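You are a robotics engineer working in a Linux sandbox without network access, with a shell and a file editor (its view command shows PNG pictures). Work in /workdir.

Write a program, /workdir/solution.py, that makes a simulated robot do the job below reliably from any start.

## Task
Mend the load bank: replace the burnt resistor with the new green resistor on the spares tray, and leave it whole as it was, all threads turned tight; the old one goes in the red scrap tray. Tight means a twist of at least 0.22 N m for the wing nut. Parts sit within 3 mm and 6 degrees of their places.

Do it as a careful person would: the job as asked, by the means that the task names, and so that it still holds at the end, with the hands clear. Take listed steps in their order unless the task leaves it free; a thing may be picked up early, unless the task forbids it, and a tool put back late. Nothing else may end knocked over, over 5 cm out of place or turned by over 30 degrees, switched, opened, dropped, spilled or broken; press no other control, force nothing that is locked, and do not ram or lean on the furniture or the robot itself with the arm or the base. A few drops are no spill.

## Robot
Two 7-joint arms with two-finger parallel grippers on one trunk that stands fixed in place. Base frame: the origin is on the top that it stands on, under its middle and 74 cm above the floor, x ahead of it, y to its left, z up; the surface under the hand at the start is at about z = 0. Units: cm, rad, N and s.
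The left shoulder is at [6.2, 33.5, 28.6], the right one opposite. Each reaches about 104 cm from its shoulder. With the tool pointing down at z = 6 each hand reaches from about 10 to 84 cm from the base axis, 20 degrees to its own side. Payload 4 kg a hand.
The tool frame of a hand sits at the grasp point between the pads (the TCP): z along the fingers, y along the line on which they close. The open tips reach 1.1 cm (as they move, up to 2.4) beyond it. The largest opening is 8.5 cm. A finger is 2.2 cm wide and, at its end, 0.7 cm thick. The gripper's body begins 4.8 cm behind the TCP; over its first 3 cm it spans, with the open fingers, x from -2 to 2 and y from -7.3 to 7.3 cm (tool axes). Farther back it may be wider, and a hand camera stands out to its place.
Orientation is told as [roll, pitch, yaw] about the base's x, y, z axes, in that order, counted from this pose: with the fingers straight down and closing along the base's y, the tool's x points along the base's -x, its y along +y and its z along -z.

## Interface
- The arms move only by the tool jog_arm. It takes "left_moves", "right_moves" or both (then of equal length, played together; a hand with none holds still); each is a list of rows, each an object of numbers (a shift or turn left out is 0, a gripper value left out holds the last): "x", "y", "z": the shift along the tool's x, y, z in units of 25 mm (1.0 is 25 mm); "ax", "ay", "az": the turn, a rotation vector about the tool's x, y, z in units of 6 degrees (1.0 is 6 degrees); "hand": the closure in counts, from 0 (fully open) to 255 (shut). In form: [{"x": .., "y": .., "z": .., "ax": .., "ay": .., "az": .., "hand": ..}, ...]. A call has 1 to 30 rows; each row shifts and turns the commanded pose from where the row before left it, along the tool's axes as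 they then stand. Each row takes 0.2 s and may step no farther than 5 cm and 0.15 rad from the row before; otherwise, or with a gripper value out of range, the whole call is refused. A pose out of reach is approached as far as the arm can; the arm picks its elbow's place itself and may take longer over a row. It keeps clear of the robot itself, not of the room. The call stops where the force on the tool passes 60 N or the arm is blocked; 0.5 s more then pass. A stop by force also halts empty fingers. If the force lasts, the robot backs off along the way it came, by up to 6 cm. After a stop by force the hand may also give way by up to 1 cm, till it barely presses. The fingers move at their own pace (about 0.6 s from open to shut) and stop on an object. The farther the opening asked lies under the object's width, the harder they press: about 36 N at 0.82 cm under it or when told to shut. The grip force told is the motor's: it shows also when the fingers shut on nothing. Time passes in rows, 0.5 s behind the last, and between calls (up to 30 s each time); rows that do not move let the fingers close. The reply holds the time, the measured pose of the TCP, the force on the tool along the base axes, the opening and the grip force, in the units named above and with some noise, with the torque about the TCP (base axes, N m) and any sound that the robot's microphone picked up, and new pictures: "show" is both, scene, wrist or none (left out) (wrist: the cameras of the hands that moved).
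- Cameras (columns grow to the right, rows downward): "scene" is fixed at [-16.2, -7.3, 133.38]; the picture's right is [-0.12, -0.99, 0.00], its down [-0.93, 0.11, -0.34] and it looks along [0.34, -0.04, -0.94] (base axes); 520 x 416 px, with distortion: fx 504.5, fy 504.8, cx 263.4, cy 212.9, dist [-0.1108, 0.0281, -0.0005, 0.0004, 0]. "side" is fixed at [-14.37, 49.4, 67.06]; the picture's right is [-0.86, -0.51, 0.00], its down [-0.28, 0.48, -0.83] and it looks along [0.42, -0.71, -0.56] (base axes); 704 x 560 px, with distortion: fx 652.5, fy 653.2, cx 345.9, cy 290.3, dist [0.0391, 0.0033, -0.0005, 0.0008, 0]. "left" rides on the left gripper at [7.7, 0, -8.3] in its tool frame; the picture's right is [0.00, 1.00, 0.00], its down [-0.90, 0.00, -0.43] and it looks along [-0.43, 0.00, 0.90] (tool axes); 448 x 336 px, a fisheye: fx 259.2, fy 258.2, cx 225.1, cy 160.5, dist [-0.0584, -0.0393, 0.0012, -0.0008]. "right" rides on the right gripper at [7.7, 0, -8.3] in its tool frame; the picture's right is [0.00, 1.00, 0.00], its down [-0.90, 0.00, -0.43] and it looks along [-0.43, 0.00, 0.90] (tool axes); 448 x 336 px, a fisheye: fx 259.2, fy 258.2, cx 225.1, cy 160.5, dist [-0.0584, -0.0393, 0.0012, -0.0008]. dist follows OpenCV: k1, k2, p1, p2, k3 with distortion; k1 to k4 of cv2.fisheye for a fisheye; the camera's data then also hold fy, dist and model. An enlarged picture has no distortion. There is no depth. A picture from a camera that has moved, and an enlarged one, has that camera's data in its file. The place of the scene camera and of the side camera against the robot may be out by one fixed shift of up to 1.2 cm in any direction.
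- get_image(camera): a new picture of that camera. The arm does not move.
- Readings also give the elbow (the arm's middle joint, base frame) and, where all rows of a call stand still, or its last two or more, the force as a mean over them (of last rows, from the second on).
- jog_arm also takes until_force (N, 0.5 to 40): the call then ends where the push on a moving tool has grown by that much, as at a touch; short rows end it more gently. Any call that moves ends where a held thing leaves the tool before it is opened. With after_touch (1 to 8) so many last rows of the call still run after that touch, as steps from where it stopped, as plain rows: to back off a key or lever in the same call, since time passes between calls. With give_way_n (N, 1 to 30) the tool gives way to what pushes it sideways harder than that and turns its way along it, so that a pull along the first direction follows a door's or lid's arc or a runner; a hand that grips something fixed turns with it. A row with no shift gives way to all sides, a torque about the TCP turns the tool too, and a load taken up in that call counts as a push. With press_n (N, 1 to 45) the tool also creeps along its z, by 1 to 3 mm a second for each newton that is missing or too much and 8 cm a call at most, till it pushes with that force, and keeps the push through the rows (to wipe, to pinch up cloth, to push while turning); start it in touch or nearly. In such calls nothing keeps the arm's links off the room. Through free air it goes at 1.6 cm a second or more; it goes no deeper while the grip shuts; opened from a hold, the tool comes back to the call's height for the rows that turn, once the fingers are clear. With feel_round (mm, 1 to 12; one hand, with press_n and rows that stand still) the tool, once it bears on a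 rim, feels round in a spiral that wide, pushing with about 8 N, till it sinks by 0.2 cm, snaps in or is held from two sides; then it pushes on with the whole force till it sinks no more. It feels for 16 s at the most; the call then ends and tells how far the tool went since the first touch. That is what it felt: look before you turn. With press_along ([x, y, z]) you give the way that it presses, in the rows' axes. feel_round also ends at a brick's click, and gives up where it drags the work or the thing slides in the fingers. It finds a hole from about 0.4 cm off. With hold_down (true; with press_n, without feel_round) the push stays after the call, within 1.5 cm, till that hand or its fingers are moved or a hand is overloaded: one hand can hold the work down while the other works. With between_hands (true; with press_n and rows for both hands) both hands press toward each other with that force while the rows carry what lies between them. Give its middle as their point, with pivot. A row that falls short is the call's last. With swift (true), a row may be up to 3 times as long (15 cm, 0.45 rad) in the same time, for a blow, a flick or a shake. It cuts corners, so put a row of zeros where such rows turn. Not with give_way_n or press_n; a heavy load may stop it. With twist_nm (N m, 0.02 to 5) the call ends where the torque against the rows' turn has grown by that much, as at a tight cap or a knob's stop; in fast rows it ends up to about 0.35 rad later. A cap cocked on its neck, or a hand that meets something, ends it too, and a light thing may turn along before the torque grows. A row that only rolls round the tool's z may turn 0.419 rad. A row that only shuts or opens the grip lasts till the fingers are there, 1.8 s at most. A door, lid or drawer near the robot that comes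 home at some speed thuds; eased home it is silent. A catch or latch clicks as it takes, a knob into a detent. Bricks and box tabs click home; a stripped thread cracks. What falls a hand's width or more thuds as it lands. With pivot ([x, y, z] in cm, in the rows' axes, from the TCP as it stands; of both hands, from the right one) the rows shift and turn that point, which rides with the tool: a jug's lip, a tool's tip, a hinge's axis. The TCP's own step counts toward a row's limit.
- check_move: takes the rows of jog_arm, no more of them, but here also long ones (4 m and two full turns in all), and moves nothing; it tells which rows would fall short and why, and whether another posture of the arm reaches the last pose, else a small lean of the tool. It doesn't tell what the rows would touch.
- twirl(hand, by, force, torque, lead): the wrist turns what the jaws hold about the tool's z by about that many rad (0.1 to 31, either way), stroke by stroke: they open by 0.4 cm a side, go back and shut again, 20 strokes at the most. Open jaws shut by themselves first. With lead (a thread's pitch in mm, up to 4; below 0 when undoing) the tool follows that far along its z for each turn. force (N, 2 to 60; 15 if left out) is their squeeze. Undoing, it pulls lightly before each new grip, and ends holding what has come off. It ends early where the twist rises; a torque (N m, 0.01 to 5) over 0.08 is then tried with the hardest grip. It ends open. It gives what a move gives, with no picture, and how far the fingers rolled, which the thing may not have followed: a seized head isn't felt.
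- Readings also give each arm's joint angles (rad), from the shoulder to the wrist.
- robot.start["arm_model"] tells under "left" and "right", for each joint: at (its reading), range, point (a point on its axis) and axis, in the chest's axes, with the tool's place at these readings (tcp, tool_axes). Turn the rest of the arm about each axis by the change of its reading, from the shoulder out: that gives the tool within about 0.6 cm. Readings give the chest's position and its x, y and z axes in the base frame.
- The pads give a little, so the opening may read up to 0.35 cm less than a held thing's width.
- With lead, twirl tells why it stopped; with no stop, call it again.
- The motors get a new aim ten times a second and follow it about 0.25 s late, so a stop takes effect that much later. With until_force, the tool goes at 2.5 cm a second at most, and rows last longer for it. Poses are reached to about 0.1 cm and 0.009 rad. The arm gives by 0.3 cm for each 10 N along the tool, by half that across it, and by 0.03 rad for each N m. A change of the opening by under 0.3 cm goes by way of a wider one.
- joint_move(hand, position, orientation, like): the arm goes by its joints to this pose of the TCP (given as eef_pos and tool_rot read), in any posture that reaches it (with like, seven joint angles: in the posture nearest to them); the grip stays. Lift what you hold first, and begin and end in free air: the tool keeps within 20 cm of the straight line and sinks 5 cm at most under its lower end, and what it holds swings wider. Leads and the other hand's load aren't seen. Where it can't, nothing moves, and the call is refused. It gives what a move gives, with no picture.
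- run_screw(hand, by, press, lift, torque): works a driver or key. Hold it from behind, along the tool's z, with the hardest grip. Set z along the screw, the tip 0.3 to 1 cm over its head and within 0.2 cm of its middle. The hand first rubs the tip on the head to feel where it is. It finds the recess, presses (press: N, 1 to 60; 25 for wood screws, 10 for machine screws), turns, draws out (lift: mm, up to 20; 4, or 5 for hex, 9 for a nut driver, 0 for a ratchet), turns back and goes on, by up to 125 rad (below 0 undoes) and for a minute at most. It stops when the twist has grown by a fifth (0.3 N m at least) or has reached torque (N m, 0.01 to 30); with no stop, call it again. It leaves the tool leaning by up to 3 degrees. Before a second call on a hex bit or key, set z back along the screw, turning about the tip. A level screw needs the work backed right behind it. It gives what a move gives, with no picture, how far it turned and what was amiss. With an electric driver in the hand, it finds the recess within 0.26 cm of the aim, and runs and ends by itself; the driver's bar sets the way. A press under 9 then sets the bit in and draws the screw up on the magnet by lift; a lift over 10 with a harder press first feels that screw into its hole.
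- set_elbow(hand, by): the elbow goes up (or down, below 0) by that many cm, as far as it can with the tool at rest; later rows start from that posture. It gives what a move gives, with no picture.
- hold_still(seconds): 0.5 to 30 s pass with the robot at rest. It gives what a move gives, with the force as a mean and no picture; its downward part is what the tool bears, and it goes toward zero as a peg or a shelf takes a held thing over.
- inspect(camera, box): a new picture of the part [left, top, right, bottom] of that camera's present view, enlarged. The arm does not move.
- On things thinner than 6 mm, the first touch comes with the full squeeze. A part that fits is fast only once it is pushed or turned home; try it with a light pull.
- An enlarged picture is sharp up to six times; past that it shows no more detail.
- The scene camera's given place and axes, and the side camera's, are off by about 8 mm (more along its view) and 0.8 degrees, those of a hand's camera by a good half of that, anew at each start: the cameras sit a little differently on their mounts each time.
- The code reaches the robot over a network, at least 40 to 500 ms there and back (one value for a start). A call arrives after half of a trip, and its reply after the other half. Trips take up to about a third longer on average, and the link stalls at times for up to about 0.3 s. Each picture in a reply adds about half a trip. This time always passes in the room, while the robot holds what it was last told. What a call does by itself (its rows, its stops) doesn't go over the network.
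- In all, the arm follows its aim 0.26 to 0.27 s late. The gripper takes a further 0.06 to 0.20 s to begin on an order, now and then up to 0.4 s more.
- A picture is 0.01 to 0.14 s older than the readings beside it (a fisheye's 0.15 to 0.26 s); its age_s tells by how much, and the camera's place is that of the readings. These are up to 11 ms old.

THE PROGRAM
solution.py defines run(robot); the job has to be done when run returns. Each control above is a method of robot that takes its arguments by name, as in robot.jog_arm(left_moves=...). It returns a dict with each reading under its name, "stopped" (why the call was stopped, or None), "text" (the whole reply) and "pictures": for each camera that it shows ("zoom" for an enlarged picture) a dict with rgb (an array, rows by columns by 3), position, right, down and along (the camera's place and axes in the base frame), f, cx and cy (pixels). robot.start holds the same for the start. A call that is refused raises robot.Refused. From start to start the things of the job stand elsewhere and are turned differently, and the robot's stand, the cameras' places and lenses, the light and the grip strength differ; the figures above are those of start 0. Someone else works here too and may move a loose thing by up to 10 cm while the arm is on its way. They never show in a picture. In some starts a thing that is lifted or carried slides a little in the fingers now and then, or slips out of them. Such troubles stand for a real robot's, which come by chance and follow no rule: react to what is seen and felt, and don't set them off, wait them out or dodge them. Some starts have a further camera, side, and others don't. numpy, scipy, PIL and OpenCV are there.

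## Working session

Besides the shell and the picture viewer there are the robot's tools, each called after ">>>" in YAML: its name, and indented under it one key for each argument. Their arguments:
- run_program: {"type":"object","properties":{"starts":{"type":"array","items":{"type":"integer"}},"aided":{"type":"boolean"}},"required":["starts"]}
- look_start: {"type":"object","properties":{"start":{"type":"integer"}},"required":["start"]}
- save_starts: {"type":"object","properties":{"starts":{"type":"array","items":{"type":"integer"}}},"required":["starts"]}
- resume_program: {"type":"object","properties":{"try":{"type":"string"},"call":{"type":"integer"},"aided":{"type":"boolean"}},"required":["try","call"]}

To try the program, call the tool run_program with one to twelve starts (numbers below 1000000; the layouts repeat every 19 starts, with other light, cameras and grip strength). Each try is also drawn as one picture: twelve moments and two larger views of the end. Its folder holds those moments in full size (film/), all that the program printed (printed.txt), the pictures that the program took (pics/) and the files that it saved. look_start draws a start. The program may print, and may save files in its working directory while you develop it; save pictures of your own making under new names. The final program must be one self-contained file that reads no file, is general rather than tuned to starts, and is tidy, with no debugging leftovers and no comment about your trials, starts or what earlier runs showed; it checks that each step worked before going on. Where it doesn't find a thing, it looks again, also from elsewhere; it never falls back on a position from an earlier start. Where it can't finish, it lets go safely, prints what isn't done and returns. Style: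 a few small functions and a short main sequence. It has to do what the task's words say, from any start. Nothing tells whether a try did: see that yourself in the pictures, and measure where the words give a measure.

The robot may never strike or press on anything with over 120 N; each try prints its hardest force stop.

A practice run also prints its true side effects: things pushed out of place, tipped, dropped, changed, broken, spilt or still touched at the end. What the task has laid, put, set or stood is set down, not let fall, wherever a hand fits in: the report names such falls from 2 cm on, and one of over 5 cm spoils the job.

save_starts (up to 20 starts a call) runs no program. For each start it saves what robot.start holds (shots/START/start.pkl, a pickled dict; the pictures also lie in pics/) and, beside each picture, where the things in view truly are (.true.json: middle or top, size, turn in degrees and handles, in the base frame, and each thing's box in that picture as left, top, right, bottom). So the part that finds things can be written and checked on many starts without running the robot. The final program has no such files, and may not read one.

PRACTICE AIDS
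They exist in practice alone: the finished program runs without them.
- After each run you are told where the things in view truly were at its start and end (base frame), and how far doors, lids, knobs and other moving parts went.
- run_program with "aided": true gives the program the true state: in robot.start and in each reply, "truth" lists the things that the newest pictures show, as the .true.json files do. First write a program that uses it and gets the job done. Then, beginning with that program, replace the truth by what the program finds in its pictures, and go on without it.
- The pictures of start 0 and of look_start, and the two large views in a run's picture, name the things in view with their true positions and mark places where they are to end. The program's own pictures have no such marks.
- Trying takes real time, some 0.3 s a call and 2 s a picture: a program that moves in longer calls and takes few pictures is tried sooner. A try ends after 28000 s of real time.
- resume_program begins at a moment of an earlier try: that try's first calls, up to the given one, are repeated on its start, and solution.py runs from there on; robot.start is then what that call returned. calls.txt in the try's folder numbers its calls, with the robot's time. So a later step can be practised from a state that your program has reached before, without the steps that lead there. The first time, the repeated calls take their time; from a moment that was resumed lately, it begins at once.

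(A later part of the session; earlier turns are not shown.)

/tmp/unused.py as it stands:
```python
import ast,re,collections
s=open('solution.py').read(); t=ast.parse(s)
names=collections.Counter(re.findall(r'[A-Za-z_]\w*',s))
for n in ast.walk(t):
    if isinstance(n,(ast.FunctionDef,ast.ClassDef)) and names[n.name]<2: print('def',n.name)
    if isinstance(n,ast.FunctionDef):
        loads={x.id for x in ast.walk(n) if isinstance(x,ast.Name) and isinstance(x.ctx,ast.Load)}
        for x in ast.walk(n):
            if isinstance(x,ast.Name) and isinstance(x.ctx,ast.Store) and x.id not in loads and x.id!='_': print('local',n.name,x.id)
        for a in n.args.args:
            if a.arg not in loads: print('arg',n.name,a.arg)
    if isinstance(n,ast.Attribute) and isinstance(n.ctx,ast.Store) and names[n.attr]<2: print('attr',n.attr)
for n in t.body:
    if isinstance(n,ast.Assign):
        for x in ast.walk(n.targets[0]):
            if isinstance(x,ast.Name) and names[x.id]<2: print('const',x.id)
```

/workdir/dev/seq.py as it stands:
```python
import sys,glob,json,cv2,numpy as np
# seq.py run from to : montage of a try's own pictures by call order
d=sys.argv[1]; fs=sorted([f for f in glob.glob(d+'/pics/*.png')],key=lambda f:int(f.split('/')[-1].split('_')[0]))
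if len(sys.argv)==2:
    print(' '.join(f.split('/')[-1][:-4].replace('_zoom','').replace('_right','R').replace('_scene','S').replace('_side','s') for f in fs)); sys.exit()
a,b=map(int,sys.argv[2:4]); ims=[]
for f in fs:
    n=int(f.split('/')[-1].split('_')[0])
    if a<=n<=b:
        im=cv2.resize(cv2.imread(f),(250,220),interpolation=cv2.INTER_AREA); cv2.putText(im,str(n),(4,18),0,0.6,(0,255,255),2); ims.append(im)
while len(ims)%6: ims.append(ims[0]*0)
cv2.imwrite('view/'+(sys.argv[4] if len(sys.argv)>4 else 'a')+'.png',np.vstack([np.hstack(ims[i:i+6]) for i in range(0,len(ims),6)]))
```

View /workdir/view/a.png

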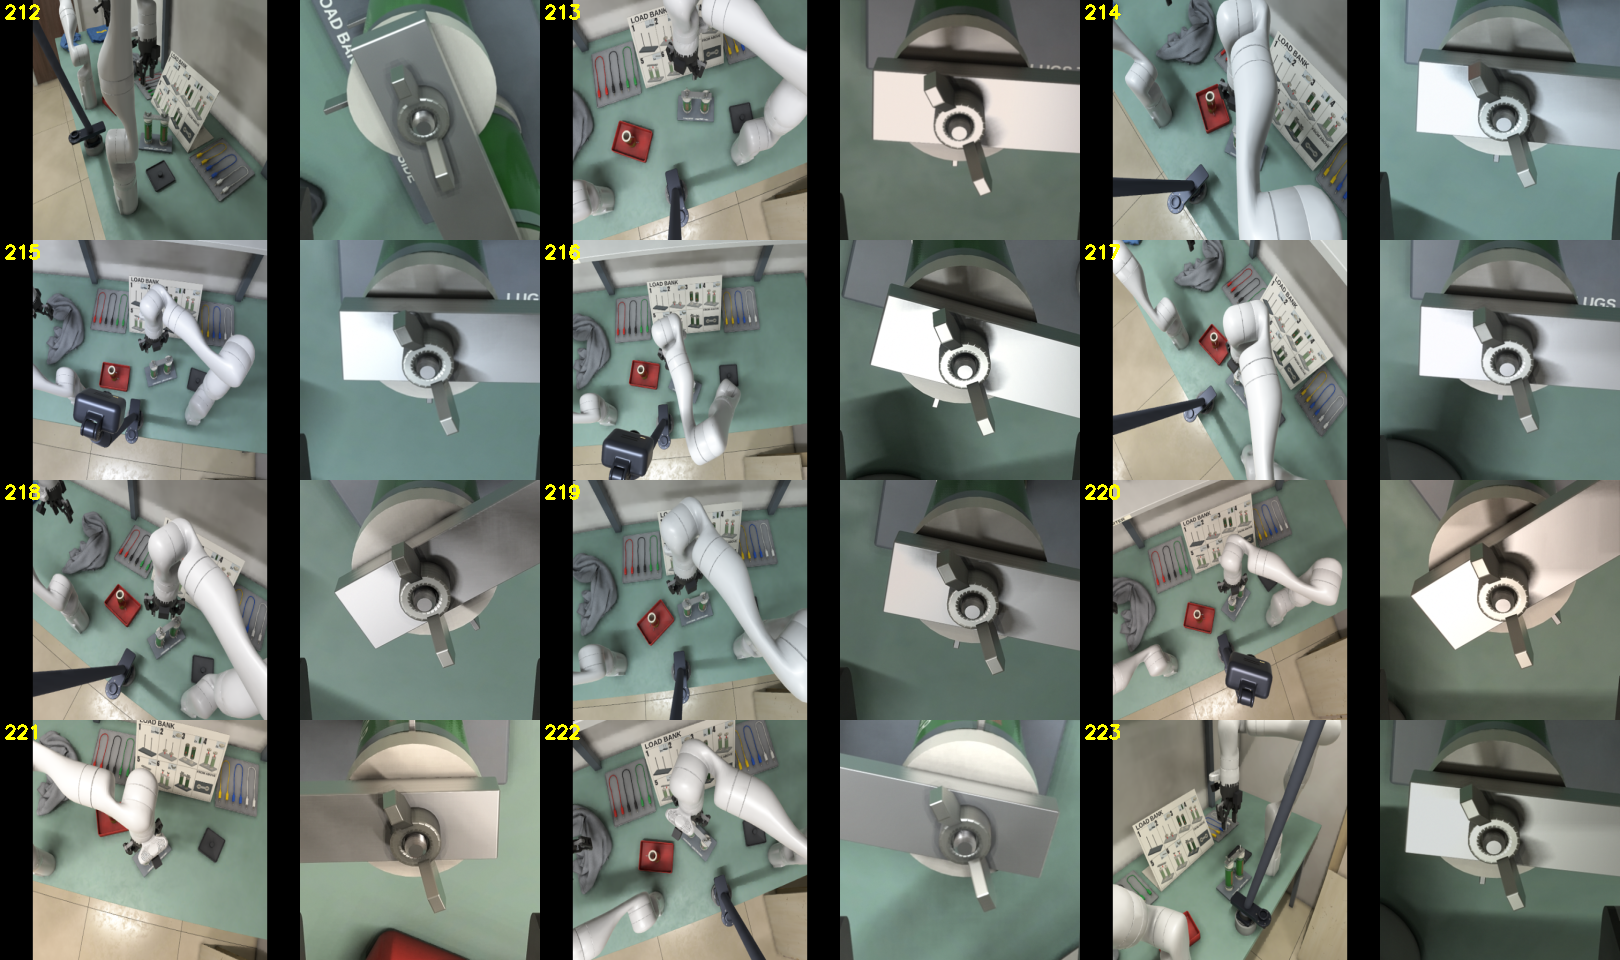

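```bash
cd /workdir && python3 dev/seq.py runs/027_start218 277 422 b && python3 dev/seq.py runs/027_start219 269 350 c && python3 -c "
import cv2,numpy as np
im=np.vstack([cv2.imread(f'view/{k}.png') for k in 'bc']); cv2.imwrite('view/d.png',cv2.resize(im,None,fx=.85,fy=.85,interpolation=cv2.INTER_AREA))"; grep -nE "truth|pickle|imwrite|\bopen\(['\"]|[Ss]tart [0-9]|TODO" solution.py; grep -n "print(" solution.py; awk 'length>120' solution.py | wc -l; python3 /tmp/unused.py 2>/dev/null; cp solution.py final_v7.py
```

```text
442:            print(f"the arm keeps its posture: {reason}")
1360:            print(f"{step.__name__}: {trouble}")
1384:        print("not done:", step.__name__, *(part.name for part in parts))
0
local search score
local search score
def __getattr__
```

View /workdir/view/d.png

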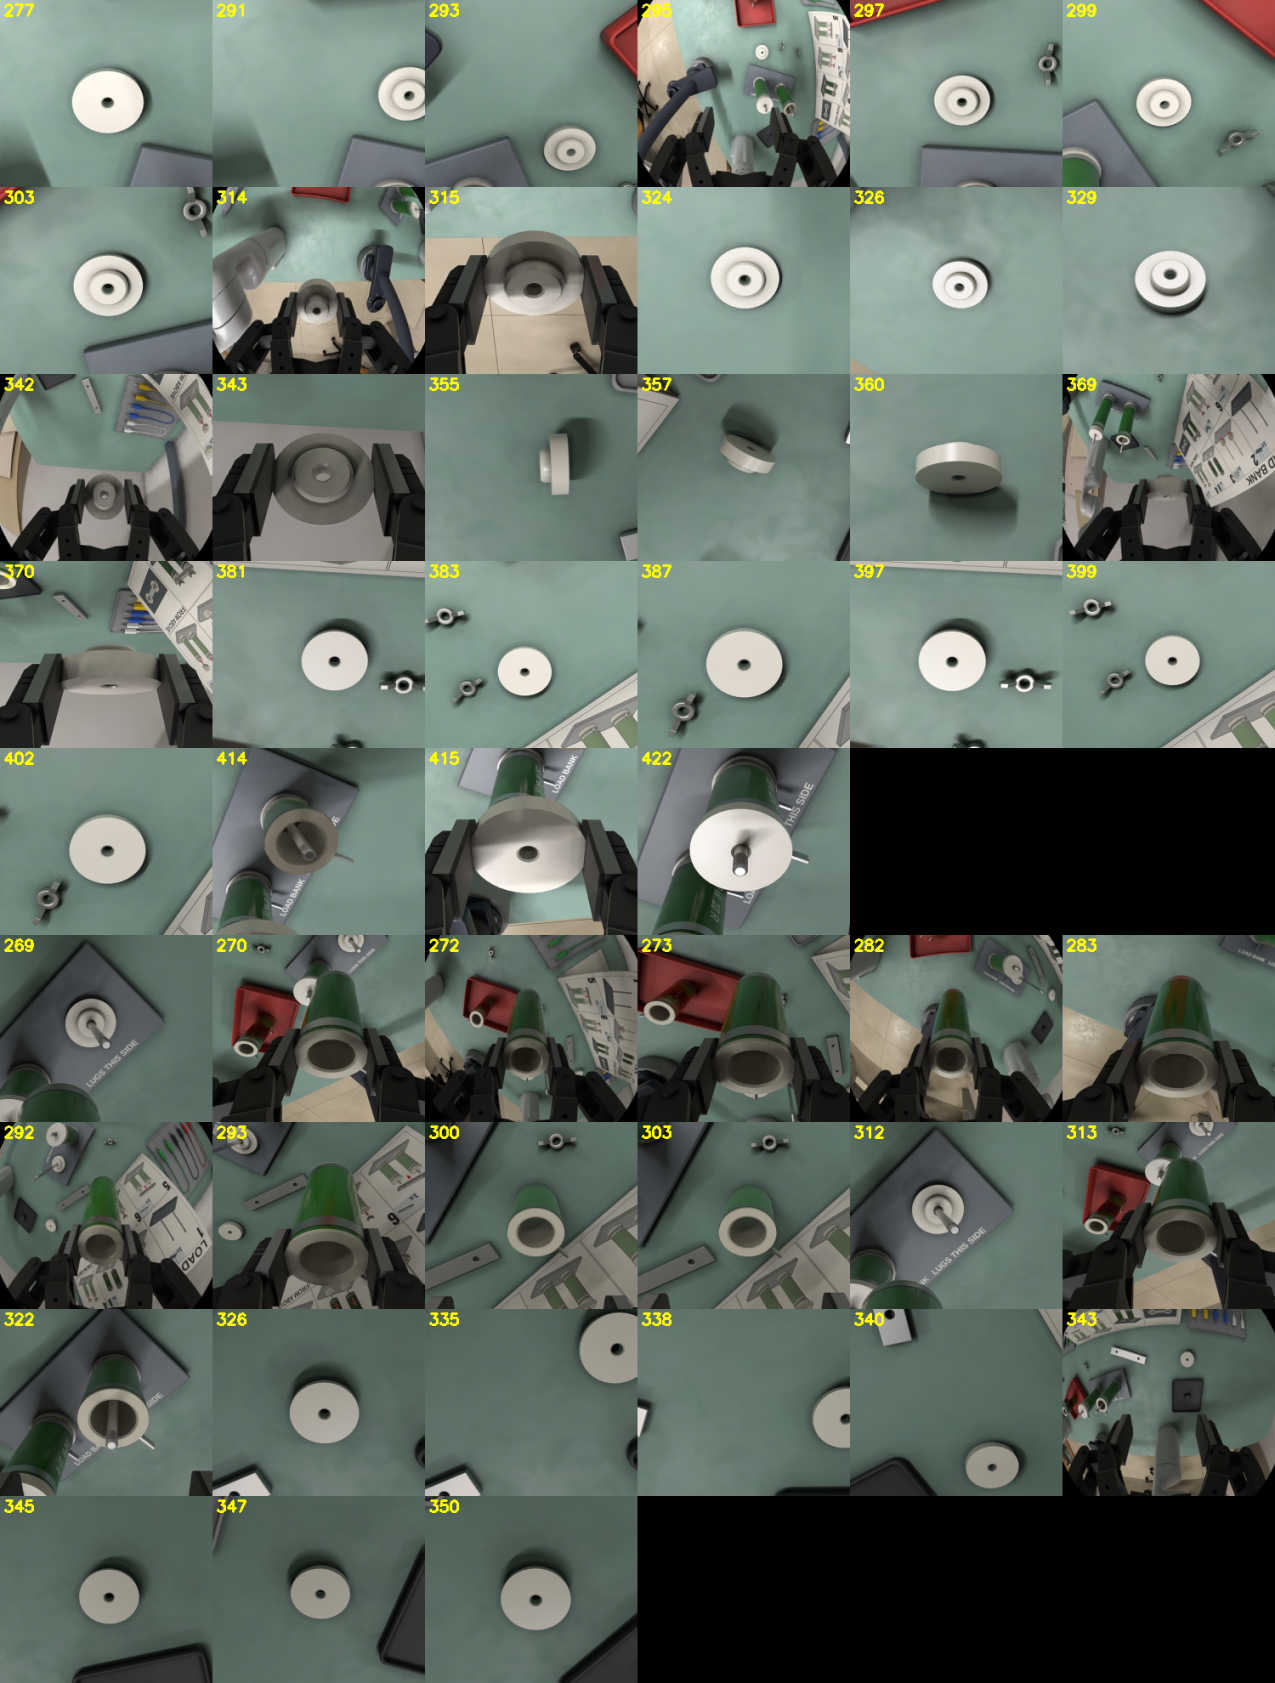

